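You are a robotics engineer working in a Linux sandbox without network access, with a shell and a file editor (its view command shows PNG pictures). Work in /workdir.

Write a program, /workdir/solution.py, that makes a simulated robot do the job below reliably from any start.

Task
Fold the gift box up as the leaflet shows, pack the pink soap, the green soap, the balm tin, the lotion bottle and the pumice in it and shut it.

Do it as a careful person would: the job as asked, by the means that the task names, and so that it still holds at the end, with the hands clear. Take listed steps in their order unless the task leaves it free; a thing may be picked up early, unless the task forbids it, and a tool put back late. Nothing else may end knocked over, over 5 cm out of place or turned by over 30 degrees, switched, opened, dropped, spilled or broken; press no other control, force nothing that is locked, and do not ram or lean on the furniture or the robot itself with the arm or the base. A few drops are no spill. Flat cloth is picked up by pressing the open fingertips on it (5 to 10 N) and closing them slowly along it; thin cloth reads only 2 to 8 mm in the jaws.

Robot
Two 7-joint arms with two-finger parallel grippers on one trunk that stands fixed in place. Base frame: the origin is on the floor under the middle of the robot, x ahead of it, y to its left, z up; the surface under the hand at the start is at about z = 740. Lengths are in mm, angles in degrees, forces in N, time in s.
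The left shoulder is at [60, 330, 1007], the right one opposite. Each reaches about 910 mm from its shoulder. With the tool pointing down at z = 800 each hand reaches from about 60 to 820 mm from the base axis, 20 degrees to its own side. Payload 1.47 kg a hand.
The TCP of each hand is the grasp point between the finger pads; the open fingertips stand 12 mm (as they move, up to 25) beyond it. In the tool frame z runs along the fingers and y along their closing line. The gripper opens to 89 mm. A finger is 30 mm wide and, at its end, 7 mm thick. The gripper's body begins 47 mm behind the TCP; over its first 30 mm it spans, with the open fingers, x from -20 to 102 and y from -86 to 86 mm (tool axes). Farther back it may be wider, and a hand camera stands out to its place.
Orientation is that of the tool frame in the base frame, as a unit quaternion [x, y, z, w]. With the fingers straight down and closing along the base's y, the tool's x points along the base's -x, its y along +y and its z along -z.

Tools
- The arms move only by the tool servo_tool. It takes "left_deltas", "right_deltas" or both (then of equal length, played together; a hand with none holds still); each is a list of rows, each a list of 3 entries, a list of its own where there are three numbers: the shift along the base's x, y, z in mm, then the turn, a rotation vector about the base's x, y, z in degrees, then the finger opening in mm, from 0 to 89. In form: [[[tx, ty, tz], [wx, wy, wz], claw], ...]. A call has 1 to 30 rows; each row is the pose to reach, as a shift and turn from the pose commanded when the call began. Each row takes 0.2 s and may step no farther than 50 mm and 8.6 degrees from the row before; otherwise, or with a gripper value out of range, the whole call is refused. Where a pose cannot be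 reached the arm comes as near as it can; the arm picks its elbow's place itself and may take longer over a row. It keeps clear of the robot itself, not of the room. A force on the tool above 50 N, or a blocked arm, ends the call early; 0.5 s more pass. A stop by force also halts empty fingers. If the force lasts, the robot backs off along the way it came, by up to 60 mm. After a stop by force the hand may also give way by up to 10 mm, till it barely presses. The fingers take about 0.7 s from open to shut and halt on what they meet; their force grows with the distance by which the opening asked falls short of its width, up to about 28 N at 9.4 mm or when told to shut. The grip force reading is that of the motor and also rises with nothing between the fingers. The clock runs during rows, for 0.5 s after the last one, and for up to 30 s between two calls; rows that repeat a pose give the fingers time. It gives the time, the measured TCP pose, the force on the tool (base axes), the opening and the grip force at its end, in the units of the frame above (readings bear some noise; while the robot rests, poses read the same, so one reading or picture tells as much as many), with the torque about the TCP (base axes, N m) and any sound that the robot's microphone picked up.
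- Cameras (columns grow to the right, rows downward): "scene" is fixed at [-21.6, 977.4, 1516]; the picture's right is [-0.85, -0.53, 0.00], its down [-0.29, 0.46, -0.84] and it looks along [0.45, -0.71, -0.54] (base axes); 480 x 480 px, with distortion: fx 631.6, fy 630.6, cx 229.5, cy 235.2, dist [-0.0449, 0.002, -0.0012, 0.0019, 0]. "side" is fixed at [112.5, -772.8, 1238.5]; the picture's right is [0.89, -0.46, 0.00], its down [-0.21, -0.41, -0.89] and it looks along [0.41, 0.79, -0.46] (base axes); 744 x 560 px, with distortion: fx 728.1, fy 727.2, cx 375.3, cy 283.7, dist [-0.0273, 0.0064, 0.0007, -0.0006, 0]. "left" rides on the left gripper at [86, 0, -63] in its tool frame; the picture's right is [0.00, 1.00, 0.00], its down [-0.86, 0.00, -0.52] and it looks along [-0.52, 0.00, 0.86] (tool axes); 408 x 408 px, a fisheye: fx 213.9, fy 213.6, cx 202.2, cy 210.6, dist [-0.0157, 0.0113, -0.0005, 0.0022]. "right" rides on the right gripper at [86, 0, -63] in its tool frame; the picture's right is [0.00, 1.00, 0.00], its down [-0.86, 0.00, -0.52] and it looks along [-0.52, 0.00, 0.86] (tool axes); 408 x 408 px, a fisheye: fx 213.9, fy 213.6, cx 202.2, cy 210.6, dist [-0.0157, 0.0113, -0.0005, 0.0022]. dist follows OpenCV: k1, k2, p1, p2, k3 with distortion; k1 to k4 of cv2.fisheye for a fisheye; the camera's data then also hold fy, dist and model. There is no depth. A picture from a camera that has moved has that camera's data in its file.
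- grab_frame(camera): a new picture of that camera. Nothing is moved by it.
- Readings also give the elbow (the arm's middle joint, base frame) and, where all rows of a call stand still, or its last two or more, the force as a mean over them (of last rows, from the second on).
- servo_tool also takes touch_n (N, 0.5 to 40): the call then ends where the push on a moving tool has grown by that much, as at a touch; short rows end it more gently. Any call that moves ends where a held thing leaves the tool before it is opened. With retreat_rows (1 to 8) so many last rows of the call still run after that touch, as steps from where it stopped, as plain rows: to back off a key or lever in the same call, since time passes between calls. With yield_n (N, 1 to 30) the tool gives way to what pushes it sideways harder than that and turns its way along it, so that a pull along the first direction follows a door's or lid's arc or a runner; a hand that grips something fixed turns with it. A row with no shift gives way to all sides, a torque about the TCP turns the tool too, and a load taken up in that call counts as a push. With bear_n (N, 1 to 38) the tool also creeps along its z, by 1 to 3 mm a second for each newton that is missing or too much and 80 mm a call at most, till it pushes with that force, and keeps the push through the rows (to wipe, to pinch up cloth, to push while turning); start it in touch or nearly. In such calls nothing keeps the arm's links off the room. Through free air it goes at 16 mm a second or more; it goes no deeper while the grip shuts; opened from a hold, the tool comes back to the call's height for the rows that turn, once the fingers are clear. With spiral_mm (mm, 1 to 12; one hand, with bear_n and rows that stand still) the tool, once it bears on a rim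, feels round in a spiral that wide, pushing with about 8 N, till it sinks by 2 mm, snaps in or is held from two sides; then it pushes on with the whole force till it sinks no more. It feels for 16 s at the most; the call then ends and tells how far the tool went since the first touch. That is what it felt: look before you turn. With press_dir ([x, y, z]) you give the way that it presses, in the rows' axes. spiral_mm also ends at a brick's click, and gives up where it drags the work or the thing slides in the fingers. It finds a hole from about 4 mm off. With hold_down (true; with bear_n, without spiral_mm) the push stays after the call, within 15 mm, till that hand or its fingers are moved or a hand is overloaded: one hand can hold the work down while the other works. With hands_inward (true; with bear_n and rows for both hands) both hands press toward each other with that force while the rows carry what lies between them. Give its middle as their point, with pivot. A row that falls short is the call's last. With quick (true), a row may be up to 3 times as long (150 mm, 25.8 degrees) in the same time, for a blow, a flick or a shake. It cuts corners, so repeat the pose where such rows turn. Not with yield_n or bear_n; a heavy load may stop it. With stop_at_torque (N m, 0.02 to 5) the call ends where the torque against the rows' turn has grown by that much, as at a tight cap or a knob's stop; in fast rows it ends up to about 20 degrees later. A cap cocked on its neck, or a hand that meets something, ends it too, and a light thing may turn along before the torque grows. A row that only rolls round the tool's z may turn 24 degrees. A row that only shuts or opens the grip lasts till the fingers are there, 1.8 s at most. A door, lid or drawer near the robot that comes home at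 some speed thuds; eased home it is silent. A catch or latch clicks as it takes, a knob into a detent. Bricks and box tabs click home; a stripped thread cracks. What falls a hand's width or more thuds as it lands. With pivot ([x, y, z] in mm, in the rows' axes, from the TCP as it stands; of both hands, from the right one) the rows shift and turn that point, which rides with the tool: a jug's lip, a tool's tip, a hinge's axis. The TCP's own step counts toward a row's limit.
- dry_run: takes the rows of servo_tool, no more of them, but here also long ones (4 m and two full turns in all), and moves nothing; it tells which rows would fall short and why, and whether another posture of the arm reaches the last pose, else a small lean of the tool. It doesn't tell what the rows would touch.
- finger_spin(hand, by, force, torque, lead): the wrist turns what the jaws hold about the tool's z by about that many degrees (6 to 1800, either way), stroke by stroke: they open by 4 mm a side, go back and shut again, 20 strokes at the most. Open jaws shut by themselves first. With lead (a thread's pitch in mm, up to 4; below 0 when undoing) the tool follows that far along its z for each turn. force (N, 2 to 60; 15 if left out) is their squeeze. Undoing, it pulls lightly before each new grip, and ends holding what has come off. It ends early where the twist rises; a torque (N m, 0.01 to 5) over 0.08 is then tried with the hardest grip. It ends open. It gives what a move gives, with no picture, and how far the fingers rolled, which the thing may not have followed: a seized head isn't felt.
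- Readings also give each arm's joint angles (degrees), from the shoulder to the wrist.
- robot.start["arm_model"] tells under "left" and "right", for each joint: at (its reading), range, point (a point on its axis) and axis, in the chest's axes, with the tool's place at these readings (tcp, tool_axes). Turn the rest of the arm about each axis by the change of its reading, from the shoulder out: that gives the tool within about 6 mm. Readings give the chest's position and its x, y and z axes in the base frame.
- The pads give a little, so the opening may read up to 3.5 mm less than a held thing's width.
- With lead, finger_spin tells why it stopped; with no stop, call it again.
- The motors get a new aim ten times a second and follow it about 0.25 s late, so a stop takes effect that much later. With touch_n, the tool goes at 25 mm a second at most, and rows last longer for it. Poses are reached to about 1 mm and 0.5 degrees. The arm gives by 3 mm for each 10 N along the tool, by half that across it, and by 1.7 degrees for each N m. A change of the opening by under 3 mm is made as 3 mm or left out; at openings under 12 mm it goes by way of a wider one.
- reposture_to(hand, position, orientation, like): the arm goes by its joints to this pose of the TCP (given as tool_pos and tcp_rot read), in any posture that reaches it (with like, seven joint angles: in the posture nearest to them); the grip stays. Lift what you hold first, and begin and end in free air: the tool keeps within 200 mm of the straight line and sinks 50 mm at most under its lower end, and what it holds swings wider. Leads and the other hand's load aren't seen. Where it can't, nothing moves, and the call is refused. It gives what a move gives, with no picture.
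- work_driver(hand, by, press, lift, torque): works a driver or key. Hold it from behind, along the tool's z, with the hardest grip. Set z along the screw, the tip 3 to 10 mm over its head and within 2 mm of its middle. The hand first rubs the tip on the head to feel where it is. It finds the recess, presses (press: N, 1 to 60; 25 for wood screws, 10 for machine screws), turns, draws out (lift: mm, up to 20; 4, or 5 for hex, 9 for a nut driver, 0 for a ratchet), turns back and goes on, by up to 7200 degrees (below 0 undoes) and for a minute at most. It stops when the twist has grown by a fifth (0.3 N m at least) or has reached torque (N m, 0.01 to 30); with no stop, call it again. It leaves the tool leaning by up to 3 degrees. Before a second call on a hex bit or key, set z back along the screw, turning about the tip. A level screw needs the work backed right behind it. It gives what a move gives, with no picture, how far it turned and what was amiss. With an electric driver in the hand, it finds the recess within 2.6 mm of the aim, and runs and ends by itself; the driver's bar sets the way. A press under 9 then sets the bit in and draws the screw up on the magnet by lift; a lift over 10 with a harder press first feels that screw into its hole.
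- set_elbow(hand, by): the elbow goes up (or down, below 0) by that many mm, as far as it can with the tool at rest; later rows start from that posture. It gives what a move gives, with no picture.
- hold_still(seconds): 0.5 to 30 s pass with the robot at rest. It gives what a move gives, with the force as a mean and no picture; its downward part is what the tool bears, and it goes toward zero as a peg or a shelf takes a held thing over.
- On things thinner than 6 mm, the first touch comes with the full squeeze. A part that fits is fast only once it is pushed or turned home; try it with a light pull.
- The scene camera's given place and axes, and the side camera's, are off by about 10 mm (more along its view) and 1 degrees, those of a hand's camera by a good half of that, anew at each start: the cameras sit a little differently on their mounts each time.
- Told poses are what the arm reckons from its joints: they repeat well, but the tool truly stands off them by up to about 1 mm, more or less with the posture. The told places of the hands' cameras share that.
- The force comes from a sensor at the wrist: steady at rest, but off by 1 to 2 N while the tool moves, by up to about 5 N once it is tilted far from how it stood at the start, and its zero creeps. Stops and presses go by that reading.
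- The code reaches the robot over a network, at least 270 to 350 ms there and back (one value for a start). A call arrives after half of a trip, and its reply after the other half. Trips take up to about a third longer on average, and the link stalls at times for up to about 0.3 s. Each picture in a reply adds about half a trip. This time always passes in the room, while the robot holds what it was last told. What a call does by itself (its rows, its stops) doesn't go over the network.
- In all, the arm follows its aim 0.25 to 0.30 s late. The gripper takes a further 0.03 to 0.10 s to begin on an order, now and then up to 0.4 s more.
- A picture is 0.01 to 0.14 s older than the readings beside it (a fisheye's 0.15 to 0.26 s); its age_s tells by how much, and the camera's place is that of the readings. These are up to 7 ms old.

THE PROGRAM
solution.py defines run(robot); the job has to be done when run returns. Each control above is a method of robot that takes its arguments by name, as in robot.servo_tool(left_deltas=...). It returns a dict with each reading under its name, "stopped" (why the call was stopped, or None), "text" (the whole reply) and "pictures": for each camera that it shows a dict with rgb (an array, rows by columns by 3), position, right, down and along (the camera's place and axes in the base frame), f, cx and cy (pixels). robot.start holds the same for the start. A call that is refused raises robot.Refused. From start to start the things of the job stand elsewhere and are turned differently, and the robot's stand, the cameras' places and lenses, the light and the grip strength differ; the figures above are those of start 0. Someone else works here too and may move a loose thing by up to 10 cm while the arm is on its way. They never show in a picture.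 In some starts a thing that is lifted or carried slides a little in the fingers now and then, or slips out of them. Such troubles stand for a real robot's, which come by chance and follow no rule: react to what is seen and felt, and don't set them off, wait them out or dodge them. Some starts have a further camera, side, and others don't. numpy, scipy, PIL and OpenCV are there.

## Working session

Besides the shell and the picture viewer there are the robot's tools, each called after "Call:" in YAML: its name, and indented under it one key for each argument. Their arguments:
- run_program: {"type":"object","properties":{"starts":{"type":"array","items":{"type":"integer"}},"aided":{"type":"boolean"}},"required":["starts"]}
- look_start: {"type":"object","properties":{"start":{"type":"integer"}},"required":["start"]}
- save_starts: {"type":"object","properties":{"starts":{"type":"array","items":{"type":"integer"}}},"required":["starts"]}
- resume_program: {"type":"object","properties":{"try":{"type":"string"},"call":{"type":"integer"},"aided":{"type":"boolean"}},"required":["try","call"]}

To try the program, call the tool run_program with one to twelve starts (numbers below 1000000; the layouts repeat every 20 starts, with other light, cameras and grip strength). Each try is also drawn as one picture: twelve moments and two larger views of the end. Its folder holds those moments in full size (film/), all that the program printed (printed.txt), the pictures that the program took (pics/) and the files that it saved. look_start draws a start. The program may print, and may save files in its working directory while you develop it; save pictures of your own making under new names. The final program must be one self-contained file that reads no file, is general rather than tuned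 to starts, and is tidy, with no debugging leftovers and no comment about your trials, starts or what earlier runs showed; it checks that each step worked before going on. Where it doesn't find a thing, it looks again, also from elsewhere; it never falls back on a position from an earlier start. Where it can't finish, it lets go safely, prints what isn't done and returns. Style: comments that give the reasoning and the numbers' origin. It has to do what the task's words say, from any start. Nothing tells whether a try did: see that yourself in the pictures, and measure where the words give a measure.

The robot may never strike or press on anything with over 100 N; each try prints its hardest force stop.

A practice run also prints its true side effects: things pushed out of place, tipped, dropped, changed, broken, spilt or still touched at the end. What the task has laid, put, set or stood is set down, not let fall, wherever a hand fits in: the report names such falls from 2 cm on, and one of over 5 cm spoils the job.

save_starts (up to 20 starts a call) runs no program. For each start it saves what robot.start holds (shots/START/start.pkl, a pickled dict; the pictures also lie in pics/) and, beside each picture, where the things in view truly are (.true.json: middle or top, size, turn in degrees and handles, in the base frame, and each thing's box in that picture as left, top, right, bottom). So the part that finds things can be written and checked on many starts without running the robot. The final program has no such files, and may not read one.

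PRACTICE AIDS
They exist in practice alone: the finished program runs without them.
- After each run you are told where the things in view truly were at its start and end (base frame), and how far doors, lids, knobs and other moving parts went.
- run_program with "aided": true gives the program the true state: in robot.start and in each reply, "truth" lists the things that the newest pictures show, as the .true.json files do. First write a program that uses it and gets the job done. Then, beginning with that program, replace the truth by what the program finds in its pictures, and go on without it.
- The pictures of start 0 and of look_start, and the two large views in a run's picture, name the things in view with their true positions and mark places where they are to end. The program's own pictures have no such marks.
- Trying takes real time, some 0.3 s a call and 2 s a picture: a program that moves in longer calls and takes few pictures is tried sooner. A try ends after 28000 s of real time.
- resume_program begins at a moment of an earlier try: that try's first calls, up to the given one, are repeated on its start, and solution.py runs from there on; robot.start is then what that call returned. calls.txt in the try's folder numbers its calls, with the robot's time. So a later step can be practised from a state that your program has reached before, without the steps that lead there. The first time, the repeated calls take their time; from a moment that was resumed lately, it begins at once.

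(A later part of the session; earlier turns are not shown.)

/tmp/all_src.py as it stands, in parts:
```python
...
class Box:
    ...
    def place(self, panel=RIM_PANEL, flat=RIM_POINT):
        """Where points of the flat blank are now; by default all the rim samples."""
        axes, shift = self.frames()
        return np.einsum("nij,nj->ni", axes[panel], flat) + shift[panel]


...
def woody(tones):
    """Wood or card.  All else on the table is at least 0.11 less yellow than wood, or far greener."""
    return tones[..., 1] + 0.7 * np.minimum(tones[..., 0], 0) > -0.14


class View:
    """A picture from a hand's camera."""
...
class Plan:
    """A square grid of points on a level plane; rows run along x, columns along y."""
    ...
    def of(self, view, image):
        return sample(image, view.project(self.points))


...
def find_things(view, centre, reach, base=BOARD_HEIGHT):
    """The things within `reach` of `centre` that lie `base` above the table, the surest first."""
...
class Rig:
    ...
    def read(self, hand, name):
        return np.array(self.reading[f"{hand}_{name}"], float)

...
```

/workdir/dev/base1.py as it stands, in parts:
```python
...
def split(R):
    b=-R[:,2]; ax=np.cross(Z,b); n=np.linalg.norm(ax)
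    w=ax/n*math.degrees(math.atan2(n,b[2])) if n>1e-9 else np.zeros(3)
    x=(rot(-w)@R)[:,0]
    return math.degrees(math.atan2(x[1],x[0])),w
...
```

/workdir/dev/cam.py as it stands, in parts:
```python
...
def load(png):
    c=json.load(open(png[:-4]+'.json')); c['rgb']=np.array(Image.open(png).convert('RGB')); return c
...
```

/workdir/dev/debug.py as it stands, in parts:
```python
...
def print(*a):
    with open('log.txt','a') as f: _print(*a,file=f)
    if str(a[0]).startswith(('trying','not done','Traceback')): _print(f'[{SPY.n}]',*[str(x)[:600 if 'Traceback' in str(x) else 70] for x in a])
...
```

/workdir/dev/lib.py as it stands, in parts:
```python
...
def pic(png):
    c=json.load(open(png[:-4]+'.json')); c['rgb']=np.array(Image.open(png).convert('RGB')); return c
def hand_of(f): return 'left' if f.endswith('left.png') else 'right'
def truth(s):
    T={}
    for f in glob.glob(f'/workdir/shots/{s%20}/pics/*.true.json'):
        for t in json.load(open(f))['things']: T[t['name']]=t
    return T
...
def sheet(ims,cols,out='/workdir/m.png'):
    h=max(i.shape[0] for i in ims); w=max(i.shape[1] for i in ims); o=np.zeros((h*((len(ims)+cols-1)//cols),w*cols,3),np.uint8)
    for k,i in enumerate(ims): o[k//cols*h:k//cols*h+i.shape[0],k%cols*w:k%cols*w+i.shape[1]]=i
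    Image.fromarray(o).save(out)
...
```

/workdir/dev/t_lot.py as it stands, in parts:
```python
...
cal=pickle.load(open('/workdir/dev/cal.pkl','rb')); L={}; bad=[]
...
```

```bash
cd /workdir; cat dev/lib.py; ls runs | tail -8; ls runs/048_start0 | head -50; grep -n "step pink soap" -A70 runs/048_start0/log.txt | cut -c1-260
```

```text
import glob,json,os,sys,time
from PIL import Image
src=''.join(open(f).read() for f in sorted(glob.glob('/workdir/src/[0-9]*.py')))
open('/tmp/all_src.py','w').write(src)
exec(compile(src,'/tmp/all_src.py','exec'))
np.set_printoptions(precision=2,suppress=True,linewidth=200)
def pic(png):
    c=json.load(open(png[:-4]+'.json')); c['rgb']=np.array(Image.open(png).convert('RGB')); return c
def hand_of(f): return 'left' if f.endswith('left.png') else 'right'
def truth(s):
    T={}
    for f in glob.glob(f'/workdir/shots/{s%20}/pics/*.true.json'):
        for t in json.load(open(f))['things']: T[t['name']]=t
    return T
def draw(view,box,scale=2,width=3):
    im=cv2.resize(view.rgb.astype(np.uint8),None,fx=scale,fy=scale,interpolation=cv2.INTER_CUBIC)
    for u in view.project(box.place()): cv2.circle(im,tuple(np.round((u+.5)*scale-.5).astype(int)),0,(0,0,255),-1)
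    e,_=find_edges(view,box,width)
    for u,r in zip(e[2],edge_errors(view,box,e)): cv2.circle(im,tuple(np.round((u+.5)*scale-.5).astype(int)),1,(0,160,0) if abs(r)<1.5 else (255,0,0),-1)
    return im
def sheet(ims,cols,out='/workdir/m.png'):
    h=max(i.shape[0] for i in ims); w=max(i.shape[1] for i in ims); o=np.zeros((h*((len(ims)+cols-1)//cols),w*cols,3),np.uint8)
    for k,i in enumerate(ims): o[k//cols*h:k//cols*h+i.shape[0],k%cols*w:k%cols*w+i.shape[1]]=i
    Image.fromarray(o).save(out)
FLAT={'gift box':(0,0),'back wall':(0,98.1),'front wall':(0,-98.1),'inner wall':(0,-152.7),'wall top':(0,-125.6),'lid':(0,191),'left side':(-120.6,0),'right side':(120.6,0),'left back ear':(-120.4,97.8),'right back ear':(120.4,97.8),'left front ear':(-120.4,-99.8),'right front ear':(120.4,-99.8),'left lid wing':(-110,194.3),'right lid wing':(110,194.3)}
def true_pose(files):
    T={}
    for f in files:
        for t in json.load(open(f))['things']: T[t['name'].replace('gift box ','')]=t
    A=np.array([FLAT[k] for k in FLAT if k in T]); B=np.array([T[k]['centre'][:2] for k in FLAT if k in T])
    a=(A-A.mean(0))@[1,1j]; b=(B-B.mean(0))@[1,1j]; r=(b*a.conj()).sum(); r/=abs(r); c=B.mean(0)@[1,1j]-r*(A.mean(0)@[1,1j])
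    return np.array([c.real,c.imag,np.degrees(np.angle(r))])
046_start0
046_start2
047_start0
047_start2
048_start0
048_start1
048_start2
048_start3
calls.txt
film
film.png
log.txt
pics
printed.txt
solution.py
state_030.pkl
state_059.pkl
state_107.pkl
state_120.pkl
state_150.pkl
state_165.pkl
state_223.pkl
state_237.pkl
state_288.pkl
state_315.pkl
state_349.pkl
state_372.pkl
state_385.pkl
state_451.pkl
state_466.pkl
state_481.pkl
279:[385 812s]   step pink soap right
280-[386 817s]        r tip [528.7 -15.3 187.5] F [0.8 1.4 0.1] w 88.8  bw=40 rbe=93 lbe=92 li=-2 lw=42 fl=99 rw=52
281-[387 818s]        r tip [528.5 -15.  187.1] F [ 0.9  1.3 -0.3] w 88.8  bw=40 rbe=93 lbe=92 li=-2 lw=42 fl=99 rw=52
282-[388 818s]    found pink soap misfit 1.4 base 9.0 [ 477.1 -311.1] -30 [ 478. -309.  759.] -30.0
283-[389 824s]        r tip [471.   24.2  53.4] F [1.  0.9 0. ] w 62.1  bw=40 rbe=93 lbe=92 li=-2 lw=42 fl=99 rw=52
284-[390 824s]        r tip [471.   24.2  53.6] F [1.  0.9 0. ] w 62.1  bw=40 rbe=93 lbe=92 li=-2 lw=42 fl=99 rw=52
285-[392 828s]        r tip [470.7  24.2  12.2] F [0.4 1.  0.1] w 62.1 ['touch_n'] bw=40 rbe=93 lbe=92 li=-2 lw=42 fl=99 rw=52
286-[393 829s]        r tip [470.6  24.3  10.3] F [0.4 1.3 0.7] w 38.1  bw=40 rbe=93 lbe=92 li=-2 lw=42 fl=99 rw=52
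287-[393 829s]    grip 28 r tip [470.6  24.3  10.3] F [0.4 1.3 0.7] w 38.1
288-[394 830s]        r tip [470.4  23.9  44.7] F [ 0.7  1.1 -0.1] w 38.1  bw=40 rbe=93 lbe=92 li=-2 lw=42 fl=99 rw=52
289-[395 834s]        r tip [171.  -26.7  45.4] F [ 0.4  0.9 -0.7] w 38.1  bw=40 rbe=93 lbe=92 li=-2 lw=42 fl=99 rw=52
290-[396 839s]        r tip [-53.5 -26.6  31.6] F [ 0.2  1.2 -0.2] w 38.1  bw=40 rbe=93 lbe=92 li=-2 lw=42 fl=99 rw=52
291-[397 842s]        r tip [-54.4 -27.1   3.9] F [0.8 1.2 0.2] w 38.1 ['touch_n'] bw=40 rbe=93 lbe=92 li=-2 lw=42 fl=99 rw=52
292-[398 843s]        r tip [-54.4 -27.2   4.4] F [0.9 0.9 0.1] w 44.0  bw=40 rbe=93 lbe=92 li=-2 lw=42 fl=99 rw=52
293-[398 843s]    grip 44 r tip [-54.4 -27.2   4.4] F [0.9 0.9 0.1] w 44.0
294-[399 844s]        r tip [-53.3 -27.3  69.3] F [ 0.3  0.8 -0.3] w 44.0  bw=40 rbe=93 lbe=92 li=-2 lw=42 fl=99 rw=52
295-[400 847s]        r tip [ 18.4  40.2 139.7] F [ 0.4  1.5 -0.5] w 88.3  bw=40 rbe=93 lbe=92 li=-2 lw=42 fl=99 rw=52
296-[401 849s]        r tip [ 19.4  40.7 139.3] F [ 0.6  1.2 -0.5] w 88.3  bw=40 rbe=93 lbe=92 li=-2 lw=42 fl=99 rw=52
297-[402 849s]   see1 123/159 box [420.8 160.3] -86.3 err [-1.4 -1.1] -0.3 bw=38/40 fl=103/99 lbe=96/92 lw=41/42 rbe=96/93 rw=50/52
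298-[402 849s]    inside ['pink soap'] {'pin': ([-52.0, -26.0, 13.0], 89)}
299-[402 849s]   step green soap right
300-[403 854s]        r tip [531.3 130.7 184.5] F [ 0.3  1.1 -0.2] w 88.3  bw=40 rbe=93 lbe=92 li=-2 lw=42 fl=99 rw=52
301-[404 855s]        r tip [531.6 130.3 184.6] F [ 0.5  1.2 -0.2] w 88.3  bw=40 rbe=93 lbe=92 li=-2 lw=42 fl=99 rw=52
302-[405 855s]    found green soap misfit 1.4 base 9.0 [ 621.  -301.8] -29 [ 622. -300.  759.] -30.0
303-[406 860s]        r tip [473.3 170.4  53.9] F [ 0.5  1.2 -0.2] w 61.6  bw=40 rbe=93 lbe=92 li=-2 lw=42 fl=99 rw=52
304-[407 861s]        r tip [473.5 170.5  54.2] F [ 0.1  1.1 -0.1] w 61.6  bw=40 rbe=93 lbe=92 li=-2 lw=42 fl=99 rw=52
305-[409 864s]        r tip [473.6 170.7  12.1] F [ 0.5  1.6 -0.3] w 61.6 ['touch_n'] bw=40 rbe=93 lbe=92 li=-2 lw=42 fl=99 rw=52
306-[410 866s]        r tip [473.4 170.3  10. ] F [0.6 1.3 0.3] w 38.1  bw=40 rbe=93 lbe=92 li=-2 lw=42 fl=99 rw=52
307-[410 866s]    grip 28 r tip [473.4 170.3  10. ] F [0.6 1.3 0.3] w 38.1
308-[411 867s]        r tip [473.7 169.5  44.6] F [ 0.4  1.1 -0.5] w 38.1  bw=40 rbe=93 lbe=92 li=-2 lw=42 fl=99 rw=52
309-[412 871s]        r tip [170.2 -25.8  45. ] F [ 0.7  1.  -0.6] w 38.1  bw=40 rbe=93 lbe=92 li=-2 lw=42 fl=99 rw=52
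310-[413 874s]        r tip [ 53.5 -26.   32.3] F [ 0.6  1.2 -0.2] w 38.1  bw=40 rbe=93 lbe=92 li=-2 lw=42 fl=99 rw=52
311-[414 877s]        r tip [ 53.  -26.1   3.8] F [0.6 1.3 0.1] w 38.1 ['touch_n'] bw=40 rbe=93 lbe=92 li=-2 lw=42 fl=99 rw=52
312-[415 878s]        r tip [ 53.9 -25.5   4.5] F [ 0.2  0.9 -0.2] w 44.0  bw=40 rbe=93 lbe=92 li=-2 lw=42 fl=99 rw=52
313-[415 878s]    grip 44 r tip [ 53.9 -25.5   4.5] F [ 0.2  0.9 -0.2] w 44.0
314-[416 880s]        r tip [ 53.8 -25.6  69.4] F [ 0.5  1.4 -0.2] w 44.0  bw=40 rbe=93 lbe=92 li=-2 lw=42 fl=99 rw=52
315-[417 881s]        r tip [ 19.8  39.8 141. ] F [0.6 1.4 0.1] w 88.8  bw=40 rbe=93 lbe=92 li=-2 lw=42 fl=99 rw=52
316-[418 882s]        r tip [ 20.   39.7 140.7] F [ 0.4  0.9 -0.2] w 88.8  bw=40 rbe=93 lbe=92 li=-2 lw=42 fl=99 rw=52
317-[419 882s]   see1 124/160 box [420.7 160.1] -86.2 err [-1.1 -1.3] -0.2 bw=37/40 fl=103/99 lbe=96/92 lw=41/42 rbe=96/93 rw=50/52
318-[419 882s]    inside ['pink soap', 'green soap'] {'pin': ([-52.0, -26.0, 13.0], 89), 'gre': ([52.0, -26.0, 13.0], 90)}
319-[419 882s]   step balm tin right
320-[420 888s]        r tip [603.3  84.2 184.9] F [ 0.6  1.1 -0.1] w 88.8  bw=40 rbe=93 lbe=92 li=-2 lw=42 fl=99 rw=52
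321-[421 888s]        r tip [603.3  83.7 184.5] F [0.6 1.4 0. ] w 88.8  bw=40 rbe=93 lbe=92 li=-2 lw=42 fl=99 rw=52
322-[422 888s]    found balm tin misfit 1.4 base 9.0 [ 578.6 -374.9] 45 [ 579. -373.  758.] -30.0
323-[423 892s]        r tip [543.5 122.4  53.6] F [0.5 1.  0.6] w 67.5  bw=40 rbe=93 lbe=92 li=-2 lw=42 fl=99 rw=52
324-[424 893s]        r tip [543.5 122.7  54. ] F [0.4 0.9 0.4] w 67.5  bw=40 rbe=93 lbe=92 li=-2 lw=42 fl=99 rw=52
325-[426 896s]        r tip [543.5 123.1  12.3] F [0.4 1.1 0.2] w 67.5 ['touch_n'] bw=40 rbe=93 lbe=92 li=-2 lw=42 fl=99 rw=52
326-[427 897s]        r tip [543.5 123.3   9.2] F [0.4 1.2 0.4] w 43.2  bw=40 rbe=93 lbe=92 li=-2 lw=42 fl=99 rw=52
327-[427 897s]    grip 34 r tip [543.5 123.3   9.2] F [0.4 1.2 0.4] w 43.2
328-[428 899s]        r tip [543.7 122.6  45.5] F [ 0.3  0.8 -0.4] w 43.2  bw=40 rbe=93 lbe=92 li=-2 lw=42 fl=99 rw=52
329-[429 903s]        r tip [171.   34.4  45.4] F [0.5 1.1 0. ] w 43.2  bw=40 rbe=93 lbe=92 li=-2 lw=42 fl=99 rw=52
330-[430 906s]        r tip [45.3 35.6 33. ] F [0.3 1.3 0.1] w 43.2  bw=40 rbe=93 lbe=92 li=-2 lw=42 fl=99 rw=52
331-[431 909s]        r tip [45.6 35.7  3.2] F [0.5 1.  0.6] w 43.2 ['touch_n'] bw=40 rbe=93 lbe=92 li=-2 lw=42 fl=99 rw=52
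332-[432 911s]        r tip [45.6 35.7  4.1] F [0.4 1.1 0.4] w 49.9  bw=40 rbe=93 lbe=92 li=-2 lw=42 fl=99 rw=52
333-[432 911s]    grip 50 r tip [45.6 35.7  4.1] F [0.4 1.1 0.4] w 49.9
334-[433 912s]        r tip [46.  34.8 69.6] F [ 0.3  1.3 -0.3] w 49.9  bw=40 rbe=93 lbe=92 li=-2 lw=42 fl=99 rw=52
335-[434 914s]        r tip [ 19.5  40.3 140.2] F [ 0.8  1.  -0.1] w 88.8  bw=40 rbe=93 lbe=92 li=-2 lw=42 fl=99 rw=52
336-[435 915s]        r tip [ 19.5  40.2 140.4] F [ 0.6  1.  -0.1] w 88.8  bw=40 rbe=93 lbe=92 li=-2 lw=42 fl=99 rw=52
337-[436 915s]   see1 124/160 box [420.8 160.3] -86.3 err [-1.4 -1.1] -0.3 bw=37/40 fl=103/99 lbe=97/92 lw=41/42 rbe=96/93 rw=50/52
338-[436 915s]    inside ['pink soap', 'balm tin', 'green soap'] {'pin': ([-52.0, -26.0, 13.0], 89), 'gre': ([53.0, -26.0, 13.0], 90), 'bal': ([46.0, 35.0, 12.0], -180)}
339-[436 915s]   step lotion bottle right
340-[437 920s]        r tip [465.3  27.7 183.9] F [-0.2  1.2  0.2] w 88.8  bw=40 rbe=93 lbe=92 li=-2 lw=42 fl=99 rw=52
341-[438 921s]        r tip [465.   27.7 183.8] F [0.1 1.3 0. ] w 88.8  bw=40 rbe=93 lbe=92 li=-2 lw=42 fl=99 rw=52
342-[439 921s]    found lotion bottle misfit 4.0 base 9.0 [ 514.8 -240.5] -29 [ 522. -242.  759.] -30.0
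343-[440 926s]        r tip [406.2  68.   54. ] F [ 0.5  1.3 -0.1] w 56.0  bw=40 rbe=93 lbe=92 li=-2 lw=42 fl=99 rw=52
344-[441 927s]        r tip [405.8  68.2  54.2] F [0.5 1.  0. ] w 56.0  bw=40 rbe=93 lbe=92 li=-2 lw=42 fl=99 rw=52
345-trying again: the lotion bottle is no longer where it was seen
346-[442 927s]   at upset l tip [-124.5   49.4  188.8] F [ 0.7 -0.2 -0.5] w 0.0 | r tip [405.8  68.2  54.2] F [0.5 1.  0. ] w 56.0
347-[451 943s]   see2 543/621 box [420.7 157.5] -86.2 err [ 1.4 -1.4] -0.2 bw=39/40 fl=102/99 lbe=96/92 lw=41/42 rbe=96/93 rw=55/52
348-[451 943s]   spare 28
349-[451 943s]   carry_out
```

```bash
cd /workdir; for s in 0 1 2 3; do echo == $s; grep -n "found\|inside\|trying" runs/048_start$s/log.txt | cut -c1-300; done; ls runs/048_start0/pics | tail -30 | tr '\n' ' '; python3 -c "
import json
for t in json.load(open('shots/0/pics/000_scene.true.json'))['things']:
    if 'gift' not in t['name']: print(t)
"; ls shots/0/pics
```

```text
== 0
282:[388 818s]    found pink soap misfit 1.4 base 9.0 [ 477.1 -311.1] -30 [ 478. -309.  759.] -30.0
298:[402 849s]    inside ['pink soap'] {'pin': ([-52.0, -26.0, 13.0], 89)}
302:[405 855s]    found green soap misfit 1.4 base 9.0 [ 621.  -301.8] -29 [ 622. -300.  759.] -30.0
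318:[419 882s]    inside ['pink soap', 'green soap'] {'pin': ([-52.0, -26.0, 13.0], 89), 'gre': ([52.0, -26.0, 13.0], 90)}
322:[422 888s]    found balm tin misfit 1.4 base 9.0 [ 578.6 -374.9] 45 [ 579. -373.  758.] -30.0
338:[436 915s]    inside ['pink soap', 'balm tin', 'green soap'] {'pin': ([-52.0, -26.0, 13.0], 89), 'gre': ([53.0, -26.0, 13.0], 90), 'bal': ([46.0, 35.0, 12.0], -180)}
342:[439 921s]    found lotion bottle misfit 4.0 base 9.0 [ 514.8 -240.5] -29 [ 522. -242.  759.] -30.0
345:trying again: the lotion bottle is no longer where it was seen
353:[454 950s]    found lotion bottle misfit 3.9 base 9.0 [ 514.5 -240.4] -29 [ 522. -242.  759.] -30.0
356:trying again: the lotion bottle is no longer where it was seen
364:[469 978s]    found lotion bottle misfit 4.2 base 9.0 [ 514.6 -240.3] -29 [ 522. -242.  759.] -30.0
367:trying again: the lotion bottle is no longer where it was seen
== 1
278:[372 819s]    found pink soap misfit 0.8 base 9.0 [ 387.2 -166.9] -56 [ 388. -167.  759.] -56.0
294:[386 847s]    inside ['pink soap'] {'pin': ([-51.0, -25.0, 13.0], 90)}
298:[389 854s]    found green soap misfit 1.9 base 9.0 [ 520.7 -221.7] -55 [ 521. -222.  759.] -56.0
314:[403 882s]    inside ['pink soap', 'green soap'] {'pin': ([-51.0, -25.0, 13.0], 90), 'gre': ([54.0, -25.0, 13.0], 91)}
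318:[406 889s]    found balm tin misfit 1.8 base 9.0 [ 450.6 -269.5] 0 [ 451. -270.  758.] -56.0
334:[420 916s]    inside ['pink soap', 'balm tin', 'green soap'] {'pin': ([-51.0, -25.0, 13.0], 90), 'gre': ([54.0, -25.0, 13.0], 91), 'bal': ([45.0, 35.0, 12.0], 139)}
338:[423 922s]    found lotion bottle misfit 3.1 base 9.0 [ 452.  -119.7] -56 [ 457. -127.  759.] -56.0
356:[438 953s]    inside ['balm tin', 'lotion bottle', 'pink soap', 'green soap'] {'pin': ([-51.0, -29.0, 13.0], 88), 'gre': ([54.0, -25.0, 13.0], 91), 'bal': ([45.0, 35.0, 12.0], 139), 'lot': ([-28.0, 33.0, 13.0], 0)}
360:[441 959s]    found pumice misfit 2.4 base 9.0 [525.6 -85.8] -56 [526. -86. 759.] -56.0
376:[455 986s]    inside ['lotion bottle', 'balm tin', 'green soap', 'pumice', 'pink soap'] {'pin': ([-52.0, -29.0, 13.0], 88), 'gre': ([54.0, -25.0, 13.0], 91), 'bal': ([45.0, 35.0, 12.0], 139), 'lot': ([-28.0, 33.0, 13.0], 0), 'pum': ([-2.0, -21.0, 13.0], 91)}
== 2
205:trying again: the edge of the flap slipped off the finger
299:[390 850s]    found pink soap misfit 0.9 base 9.0 [ 545.9 -208.7] -7 [ 545. -208.  759.] 173.0
315:[405 884s]    inside ['pink soap'] {'pin': ([-50.0, -25.0, 13.0], 89)}
319:[408 891s]    found green soap misfit 1.1 base 9.0 [ 417.1 -273.5] -7 [ 416. -273.  759.] 173.0
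335:[423 924s]    inside ['pink soap', 'green soap'] {'pin': ([-50.0, -25.0, 13.0], 89), 'gre': ([55.0, -23.0, 13.0], 89)}
339:[426 930s]    found balm tin misfit 1.9 base 9.0 [ 427.6 -188.8] 45 [ 426. -188.  758.] 173.0
355:[440 958s]    inside ['pink soap', 'green soap', 'balm tin'] {'pin': ([-50.0, -25.0, 13.0], 90), 'gre': ([55.0, -23.0, 13.0], 90), 'bal': ([47.0, 35.0, 12.0], 10)}
359:[443 964s]    found lotion bottle misfit 3.8 base 9.0 [ 538.9 -288.4] -7 [ 530. -287.  759.] 173.0
362:trying again: the lotion bottle is no longer where it was seen
370:[457 989s]    found lotion bottle misfit 3.6 base 9.0 [ 538.7 -288.6] -7 [ 530. -287.  759.] 173.0
373:trying again: the lotion bottle is no longer where it was seen
381:[471 1014s]    found lotion bottle misfit 3.6 base 9.0 [ 538.9 -288.3] -7 [ 530. -287.  759.] 173.0
384:trying again: the lotion bottle is no longer where it was seen
== 3
283:[386 823s]    found pink soap misfit 1.7 base 9.0 [ 599.1 -132. ] -70 [ 599. -132.  759.] 110.0
299:[400 853s]    inside ['pink soap'] {'pin': ([-51.0, -26.0, 13.0], -90)}
303:[403 859s]    found green soap misfit 1.9 base 9.0 [483.4 -45.2] -71 [484. -45. 759.] 110.0
319:[417 885s]    inside ['pink soap', 'green soap'] {'pin': ([-51.0, -26.0, 13.0], -90), 'gre': ([53.0, -25.0, 13.0], -90)}
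323:[420 891s]    found balm tin misfit 1.3 base 9.0 [563.9 -17.1] 0 [564. -17. 758.] 110.0
339:[434 917s]    inside ['pink soap', 'balm tin', 'green soap'] {'pin': ([-51.0, -26.0, 13.0], -90), 'gre': ([53.0, -25.0, 13.0], -90), 'bal': ([46.0, 35.0, 12.0], -56)}
343:[437 924s]    found lotion bottle misfit 2.9 base 9.0 [ 524.7 -161.6] -70 [ 522. -154.  759.] 110.0
361:[452 955s]    inside ['lotion bottle', 'balm tin', 'pink soap', 'green soap'] {'pin': ([-51.0, -28.0, 13.0], -91), 'gre': ([54.0, -25.0, 13.0], -90), 'bal': ([46.0, 35.0, 12.0], -56), 'lot': ([-44.0, 32.0, 13.0], -180)}
365:[455 961s]    found pumice misfit 2.0 base 9.0 [ 445.  -175.9] -72 [ 445. -176.  759.] 110.0
381:[469 988s]    inside ['pumice', 'lotion bottle', 'balm tin', 'pink soap', 'green soap'] {'pin': ([-52.0, -28.0, 13.0], -91), 'gre': ([53.0, -25.0, 13.0], -90), 'bal': ([46.0, 35.0, 12.0], -56), 'lot': ([-44.0, 32.0, 13.0], -180), 'pum': ([-3.0, -21.0, 13.0], -89)}
394:trying again: the wings did not go in
475_right.json 475_right.png 478_right.json 478_right.png 489_right.json 489_right.png 492_right.json 492_right.png 495_right.json 495_right.png 502_right.json 502_right.png 505_left.json 505_left.png 508_right.json 508_right.png 511_right.json 511_right.png 517_right.json 517_right.png 520_left.json 520_left.png 523_right.json 523_right.png 526_right.json 526_right.png 533_right.json 533_right.png 536_left.json 536_left.png {'name': 'pink soap', 'centre': [478.0, -309.0, 759.0], 'size': [56.0, 38.0, 20.0], 'yaw': -30.0, 'tilt': 0, 'foot_top_z': [749.0, 769.0], 'box': [332, 177, 357, 195]}
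{'name': 'green soap', 'centre': [622.0, -300.0, 759.0], 'size': [56.0, 38.0, 20.0], 'yaw': -30.0, 'tilt': 0, 'foot_top_z': [749.0, 769.0], 'box': [279, 164, 302, 182]}
{'name': 'balm tin', 'centre': [579.0, -373.0, 758.0], 'size': [44.0, 44.0, 19.0], 'yaw': -30.0, 'tilt': 0, 'foot_top_z': [749.0, 768.0], 'box': [309, 159, 326, 172]}
{'name': 'lotion bottle', 'centre': [522.0, -242.0, 759.0], 'size': [74.0, 32.0, 21.0], 'yaw': -30.0, 'tilt': 0, 'foot_top_z': [749.0, 770.0], 'box': [304, 183, 329, 204]}
{'name': 'pumice', 'centre': [566.0, -176.0, 759.0], 'size': [61.0, 38.0, 20.0], 'yaw': -30.0, 'tilt': 0, 'foot_top_z': [749.0, 769.0], 'box': [275, 191, 297, 209]}
000_left.json
000_left.png
000_left.true.json
000_right.json
000_right.png
000_right.true.json
000_scene.json
000_scene.png
000_scene.true.json
000_side.json
000_side.png
000_side.true.json
```

```bash
cd /workdir; cat > dev/t_l2.py <<'E'
exec(open('/workdir/dev/lib.py').read())
import pickle,zlib
ims=[]
for run,st,files in (('048_start0','state_385.pkl',['439','442']),('048_start2',None,['443','446']),('048_start1',None,['423','426'])):
    sts=sorted(glob.glob(f'runs/{run}/state_*.pkl')); S=pickle.loads(zlib.decompress(open(sts[-1],'rb').read()))
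    for f in files:
        p=f'runs/{run}/pics/{f}_right.png'
        if not os.path.exists(p): print('no',p); continue
        v=View('right',pic(p),S['mounts']['right'])
        T=truth(int(run[-1]))['lotion bottle']; c=np.array(T['centre'])
        print(run,f,[(t.name,round(t.misfit,1),t.place[:2].round(),round(t.yaw)) for t in find_things(v,c,40)],c)
        pl=Plan(c,100,0.5,27); ims.append(pl.of(v,v.rgb).astype(np.uint8)); ims.append(v.rgb.astype(np.uint8))
sheet(ims,4)
E
python3 dev/t_l2.py
```

```text
048_start0 439 [('lotion bottle', np.float64(3.7), array([ 514., -241.]), -30)] [ 522. -242.  759.]
048_start0 442 [] [ 522. -242.  759.]
no runs/048_start2/pics/443_right.png
no runs/048_start2/pics/446_right.png
048_start1 423 [('lotion bottle', np.float64(2.4), array([ 451., -120.]), -56)] [ 457. -127.  759.]
048_start1 426 [] [ 457. -127.  759.]
```

View /workdir/m.png

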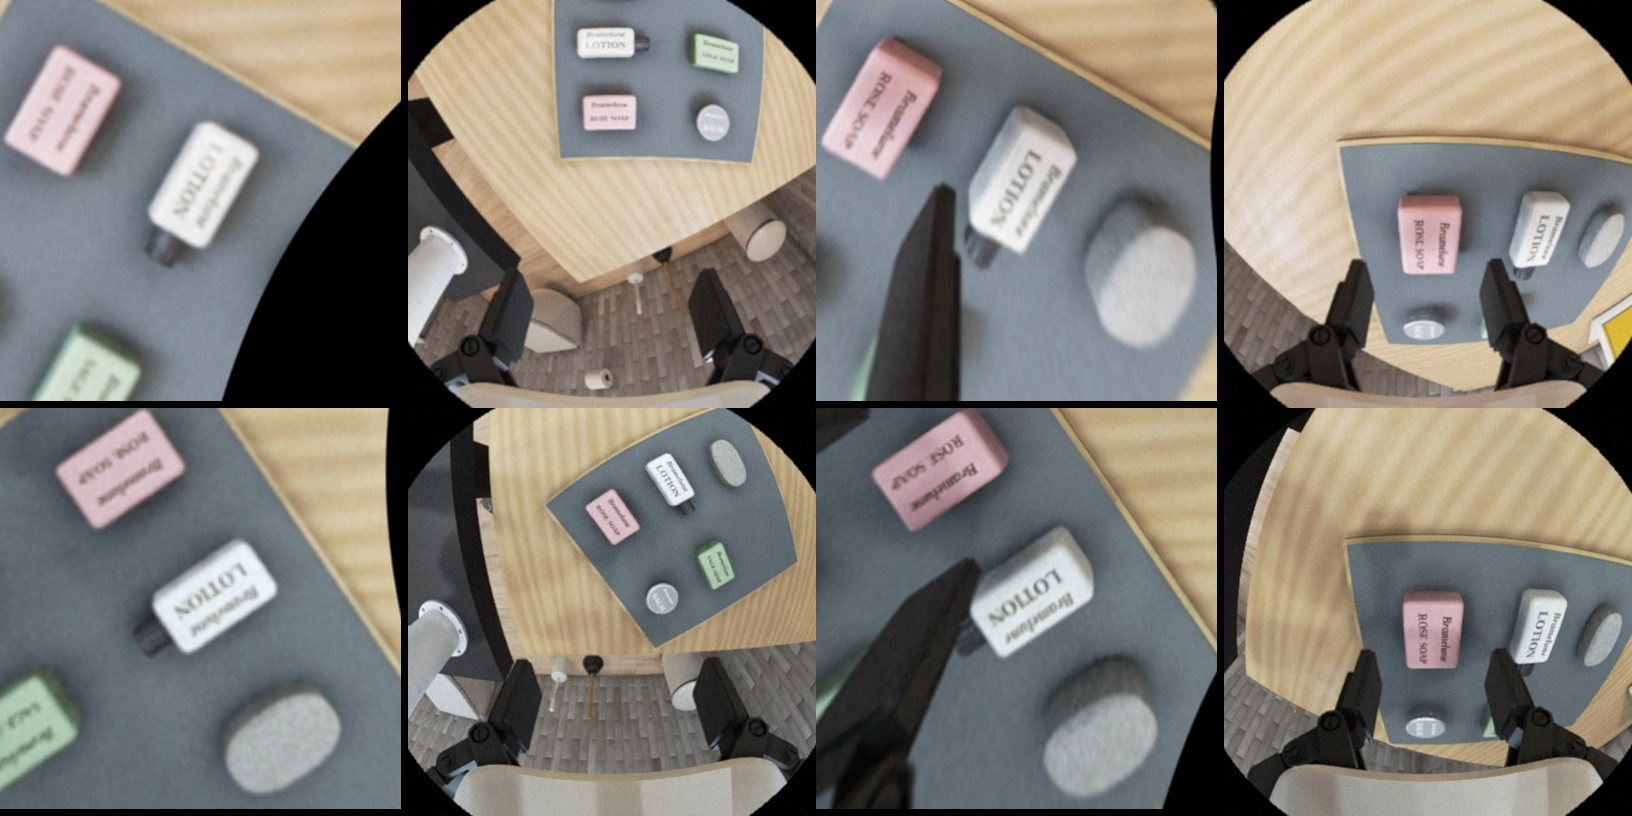

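```bash
cd /workdir; grep -c . runs/048_start0/calls.txt; grep -n "grab_frame" runs/048_start0/calls.txt | tail -22 | cut -c1-120 | tr '\n' ';'; ls runs/048_start0/pics/*.png | wc -l;  grep -c grab_frame runs/048_start0/calls.txt
```

```text
481
385:385 811.9 s grab_frame;388:388 818.6 s grab_frame;391:391 824.8 s grab_frame;402:402 849.1 s grab_frame;405:405 855.3 s grab_frame;408:408 861.5 s grab_frame;419:419 882.6 s grab_frame;422:422 888.8 s grab_frame;425:425 893.1 s grab_frame;436:436 915.0 s grab_frame;439:439 921.3 s grab_frame;442:442 927.5 s grab_frame;448:448 940.3 s grab_frame;451:451 943.0 s grab_frame;454:454 950.0 s grab_frame;457:457 956.2 s grab_frame;463:463 969.0 s grab_frame;466:466 971.7 s grab_frame;469:469 978.6 s grab_frame;472:472 984.9 s grab_frame;478:478 997.6 s grab_frame;481:481 1000.4 s grab_frame;73
69
```

```bash
cd /workdir; cat >> dev/lib.py <<'E'
import pickle,zlib
def shots(run):
    """call number -> picture file"""
    calls=[int(l.split()[0]) for l in open(f'/workdir/runs/{run}/calls.txt') if 'grab_frame' in l]
    files=[f for f in sorted(glob.glob(f'/workdir/runs/{run}/pics/*.png'),key=lambda f:int(os.path.basename(f).split('_')[0])) if not os.path.basename(f).startswith('000')]
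    return dict(zip(calls[::-1],files[::-1]))
def state(run,call=10**6):
    fs=[f for f in sorted(glob.glob(f'/workdir/runs/{run}/state_*.pkl'),key=lambda f:int(f.split('_')[-1][:-4])) if int(f.split('_')[-1][:-4])<=call]
    return pickle.loads(zlib.decompress(open(fs[-1],'rb').read()))
def view_of(run,call):
    f=shots(run)[call]; return View(hand_of(f),pic(f),state(run)['mounts'][hand_of(f)])
E
cat > dev/t_l2.py <<'E'
exec(open('/workdir/dev/lib.py').read())
ims=[]
for run,files in (('048_start0',[439,442]),('048_start2',[443,446]),('048_start1',[423,426])):
    for f in files:
        v=view_of(run,f)
        T=truth(int(run[-1]))['lotion bottle']; c=np.array(T['centre'])
        print(run,f,[(t.name,round(t.misfit,1),t.place[:2].round(),round(t.yaw)) for t in find_things(v,c,40)],c)
        pl=Plan(c,100,0.5,27); ims.append(pl.of(v,v.rgb).astype(np.uint8)); ims.append(v.rgb.astype(np.uint8))
sheet(ims,4)
E
python3 dev/t_l2.py
```

```text
048_start0 439 [('lotion bottle', np.float64(4.3), array([ 515., -241.]), -29)] [ 522. -242.  759.]
048_start0 442 [] [ 522. -242.  759.]
048_start2 443 [('lotion bottle', np.float64(4.0), array([ 539., -288.]), -7)] [ 530. -287.  759.]
048_start2 446 [] [ 530. -287.  759.]
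048_start1 423 [('lotion bottle', np.float64(3.1), array([ 452., -120.]), -56)] [ 457. -127.  759.]
048_start1 426 [('lotion bottle', np.float64(5.6), array([ 452., -118.]), -56)] [ 457. -127.  759.]
```

View /workdir/m.png

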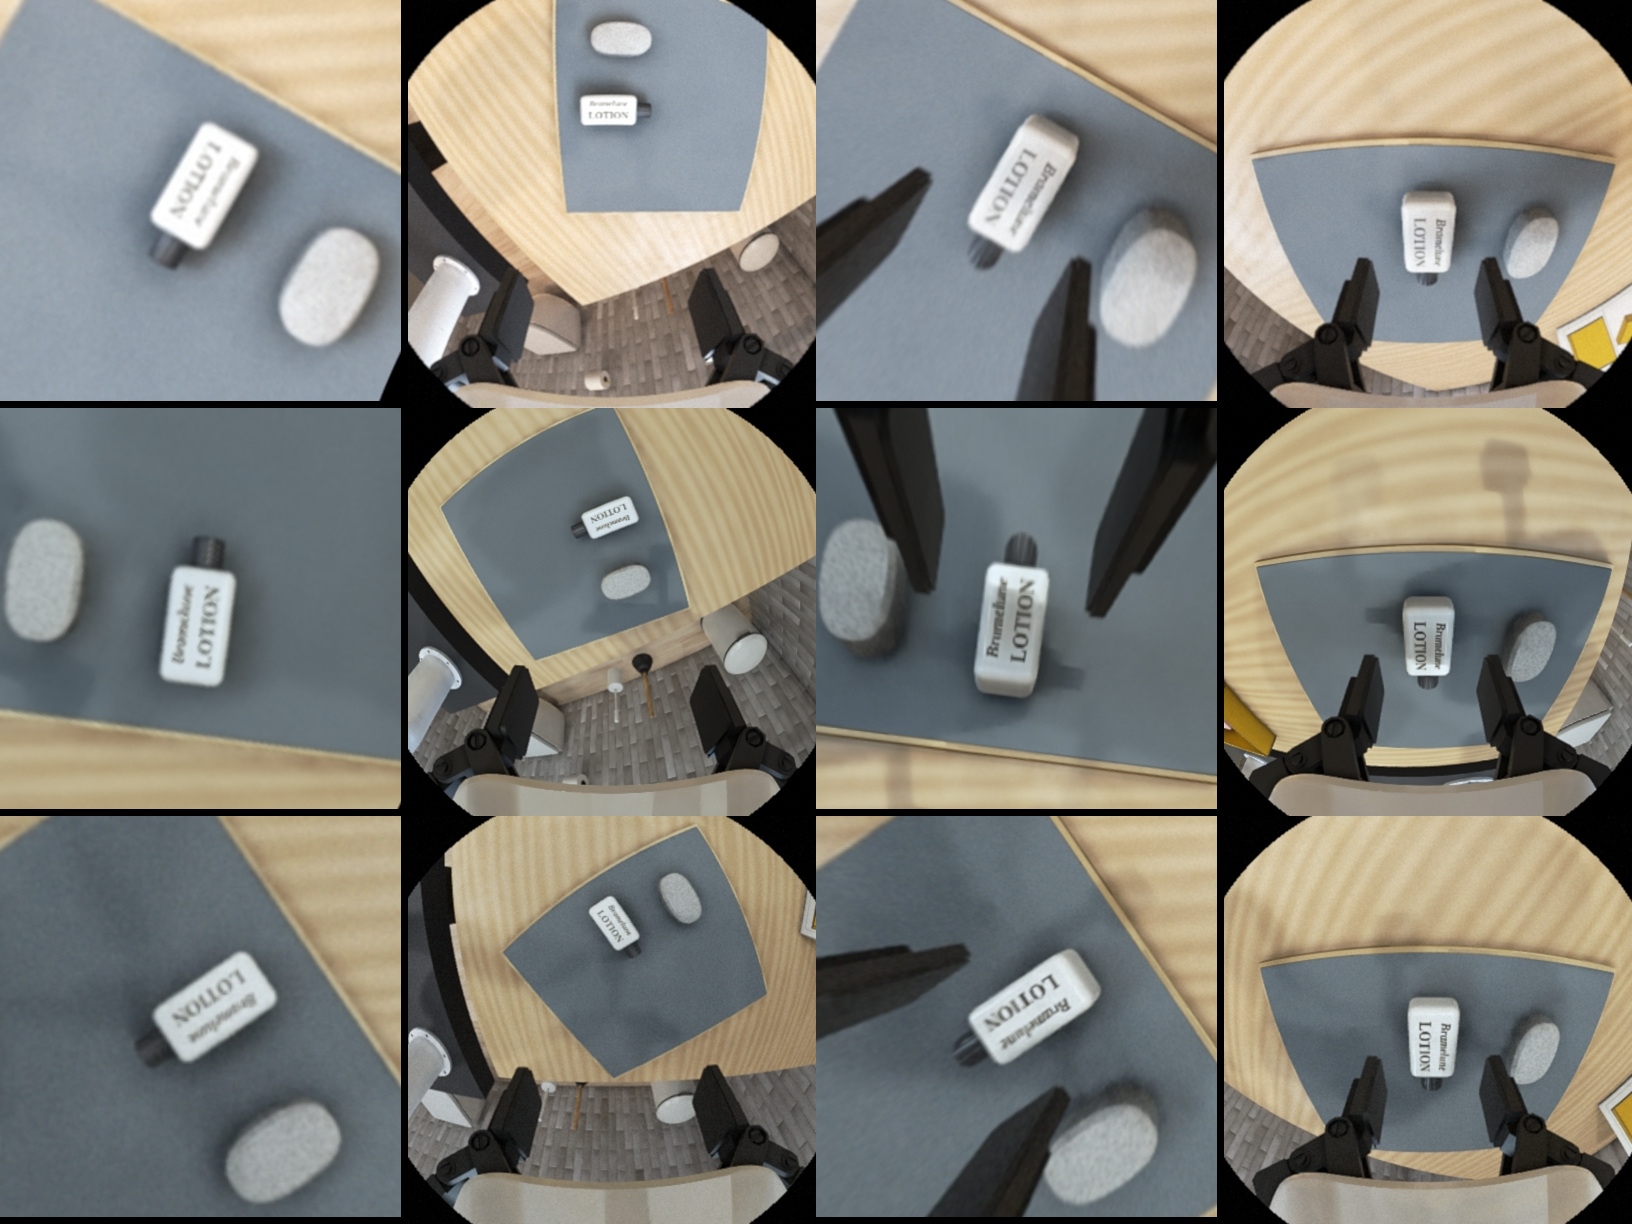

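```bash
cd /workdir; cat > dev/t_l3.py <<'E'
exec(open('/workdir/dev/lib.py').read())
ims=[]
for run,files in (('048_start0',[442]),('048_start2',[446]),('048_start1',[426])):
    for f in files:
        view=view_of(run,f)
        T=truth(int(run[-1]))['lotion bottle']; c=np.array(T['centre'])
        plan = Plan(c,100, 1.0, 27)
        tones = plan.of(view, view.tones())
        ground = woody(tones) | (tones[..., 2] < -1.0) | (plan.of(view, view.inside.astype(np.float32)) < 0.5)
        bright = np.where(ground, np.float32(-0.5), np.maximum(tones[..., 2], -0.75))
        raised = (cv2.morphologyEx(bright, cv2.MORPH_TOPHAT, np.ones((55, 55))) > 0.25) & ~ground
        pink = (tones[..., 0] > -0.06) & (tones[..., 1] < -0.17)
        green = tones[..., 1] - tones[..., 0] > 0.02
        for m in (ground,raised,pink|green,raised&~pink&~green):
            ims.append(cv2.resize(np.dstack([m*255]*3).astype(np.uint8),None,fx=2,fy=2,interpolation=0))
        print(tones[100,85:116:2].T)
sheet(ims,4)
E
python3 dev/t_l3.py
```

```text
[[-0.11 -0.12 -0.12 -0.12 -0.12 -0.12 -0.12 -0.12 -0.12 -0.12 -0.12 -0.12 -0.12 -0.12 -0.12 -0.11]
 [-0.22 -0.21 -0.22 -0.21 -0.22 -0.21 -0.22 -0.22 -0.22 -0.22 -0.22 -0.21 -0.22 -0.22 -0.22 -0.21]
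 [ 0.23  0.21  0.09  0.1   0.04 -0.01  0.14  0.18  0.17  0.16 -0.03 -0.18 -0.03  0.15  0.13  0.05]]
[[-0.16 -0.14 -0.13 -0.11 -0.12 -0.12 -0.12 -0.11 -0.1  -0.1  -0.09 -0.11 -0.11 -0.11 -0.11 -0.14]
 [-0.25 -0.24 -0.21 -0.19 -0.19 -0.21 -0.21 -0.21 -0.2  -0.18 -0.18 -0.2  -0.21 -0.21 -0.19 -0.22]
 [ 0.01  0.03 -0.23 -0.47 -0.49 -0.13 -0.14 -0.15 -0.3  -0.54 -0.56 -0.31 -0.05 -0.06 -0.08 -0.4 ]]
[[-0.14 -0.14 -0.13 -0.13 -0.13 -0.13 -0.14 -0.13 -0.14 -0.14 -0.14 -0.14 -0.14 -0.13 -0.12 -0.13]
 [-0.24 -0.24 -0.23 -0.21 -0.23 -0.24 -0.23 -0.25 -0.25 -0.25 -0.25 -0.25 -0.24 -0.22 -0.2  -0.21]
 [ 0.17  0.1   0.04 -0.18 -0.18  0.1  -0.05  0.16  0.22  0.23  0.23  0.22  0.18 -0.07 -0.22 -0.25]]
```

View /workdir/m.png

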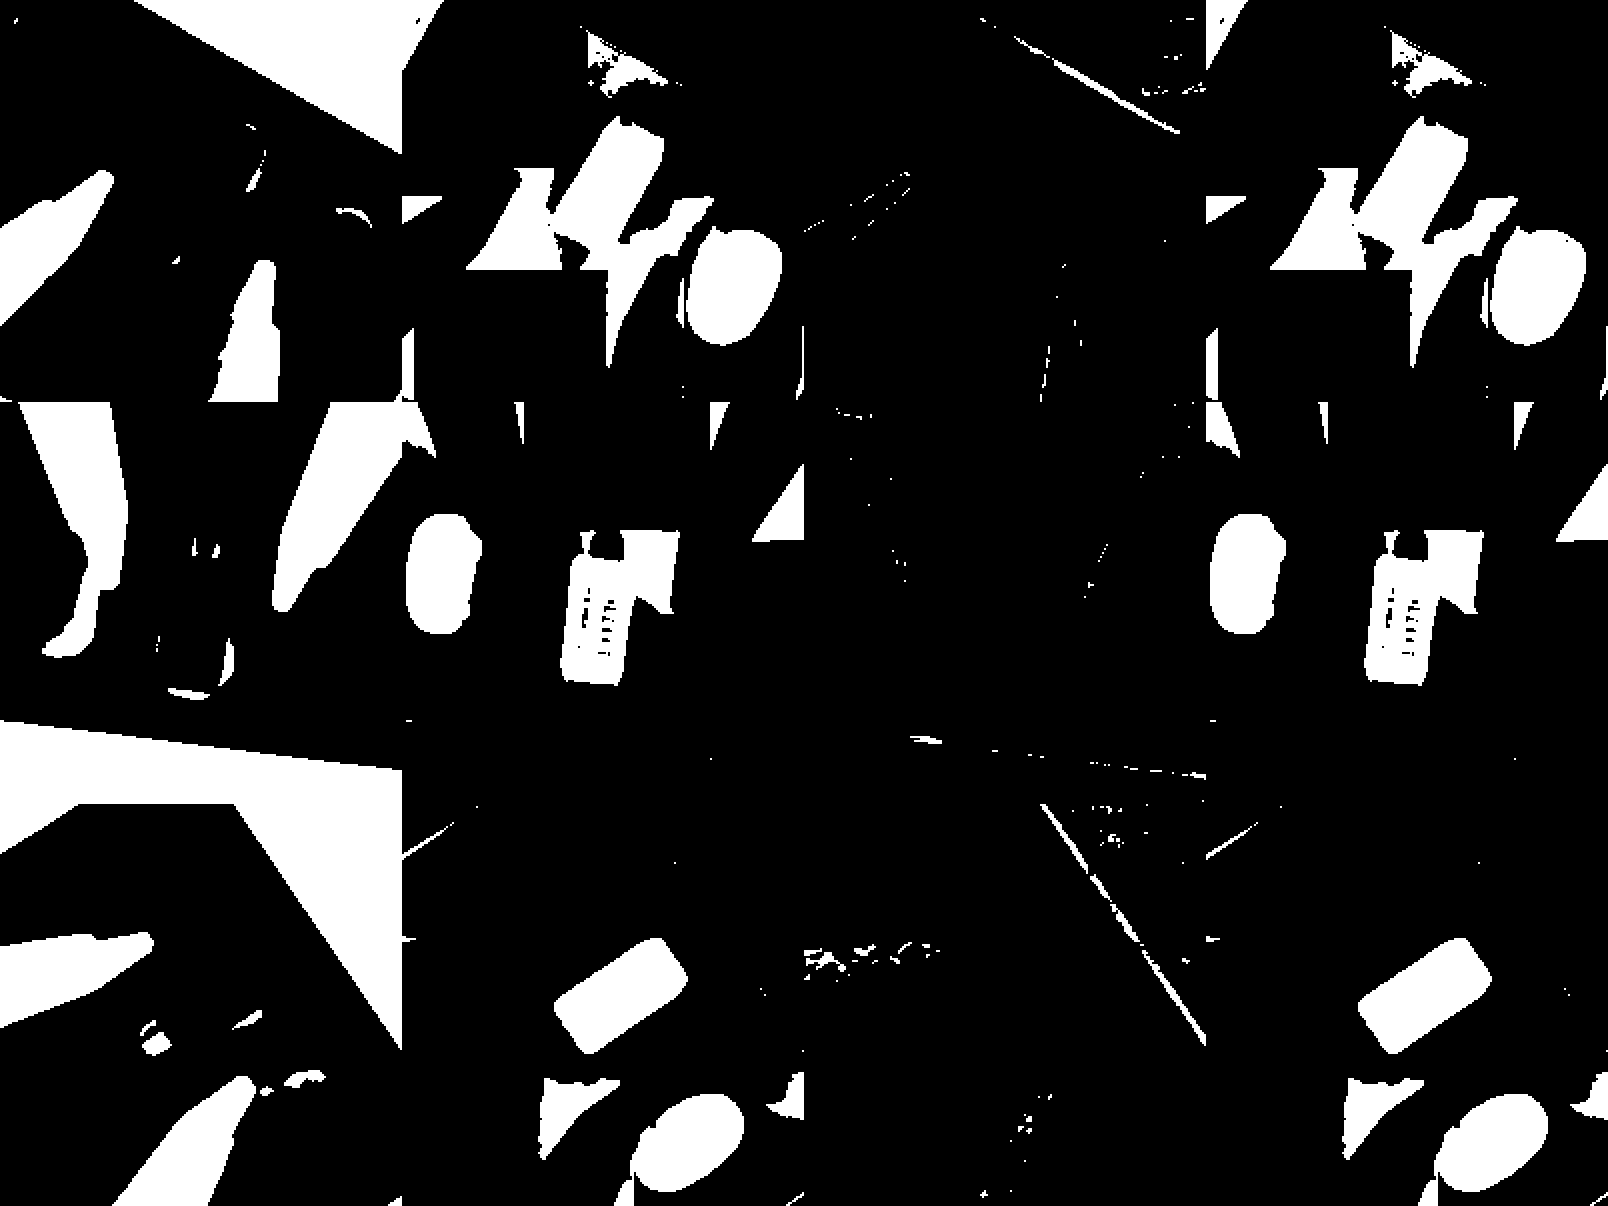

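```bash
cd /workdir; ls runs | tr '\n' ' '; cat dev/t_lot.py | head -30; python3 - <<'E'
import pickle
c=pickle.load(open('dev/cal.pkl','rb')); print(type(c), list(c)[:30]); k=list(c)[0]; print(c[k])
E
```

```text
002_start0 003_start0 004_start0 005_start0 006_start0 007_start0 008_start0 009_start0 010_start0 011_start0 012_start0 013_start0 014_start0 015_start0 016_start0 017_start0 018_start0 019_start0 020_start0 021_start0 022_start0 023_start0 024_start0 025_start0 026_start0 027_start0 028_start0 029_start0 030_start0 031_start0 032_start0 033_start0 034_start0 035_start0 036_start0 037_start0 038_start0 039_start0 040_start0 041_start0 042_start0 043_start1 043_start12 043_start13 043_start16 043_start2 043_start4 043_start5 043_start9 044_start0 044_start1 044_start2 044_start3 045_start0 045_start1 045_start2 045_start3 046_start0 046_start2 047_start0 047_start2 048_start0 048_start1 048_start2 048_start3 exec(open('/workdir/dev/lib.py').read())
import pickle
cal=pickle.load(open('/workdir/dev/cal.pkl','rb')); L={}; bad=[]
for s in cal:
    T=truth(s); fr=sorted(glob.glob(f'/workdir/runs/043_start{s}/pics/*_right.png'))
    for i in (0,1,5):
        v=View('right',pic(fr[i]),cal[s]['right']); DEBUG=[0]; F=find_things(v,np.array([480,-200]),330); o=[]
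        for n,l,p in DEBUG[1:]:
            q=min(LOOKS,key=lambda k:np.linalg.norm(p[:2]-T[k]['centre'][:2]))
            if np.linalg.norm(p[:2]-T[q]['centre'][:2])<14: L.setdefault(q,[]).append(l)
        for t in F:
            q=T[t.name]; o.append(f"{t.name[:3]} {t.misfit:.0f} e{np.linalg.norm(t.place[:2]-q['centre'][:2]):.0f}")
        print(s,i,' | '.join(o))
for k,l in L.items(): print(k,len(l),np.median(l,0),np.percentile(l,10,0),np.percentile(l,90,0))
<class 'dict'> [1, 2, 4, 5, 9, 12, 13, 16]
{'left': array([ 2.06184349, -2.38803493, -6.40820804, -0.14445415, -0.01160561,
       -0.02966454, -0.1929138 ]), 'box': (np.float64(414.46451033799684), np.float64(181.72120956979083), np.float64(-68.40553954868301)), 'right': array([-2.87323589,  3.58374138, -1.73302395, -0.20755322, -0.0243578 ,
        0.23282163, -0.28207246])}
```

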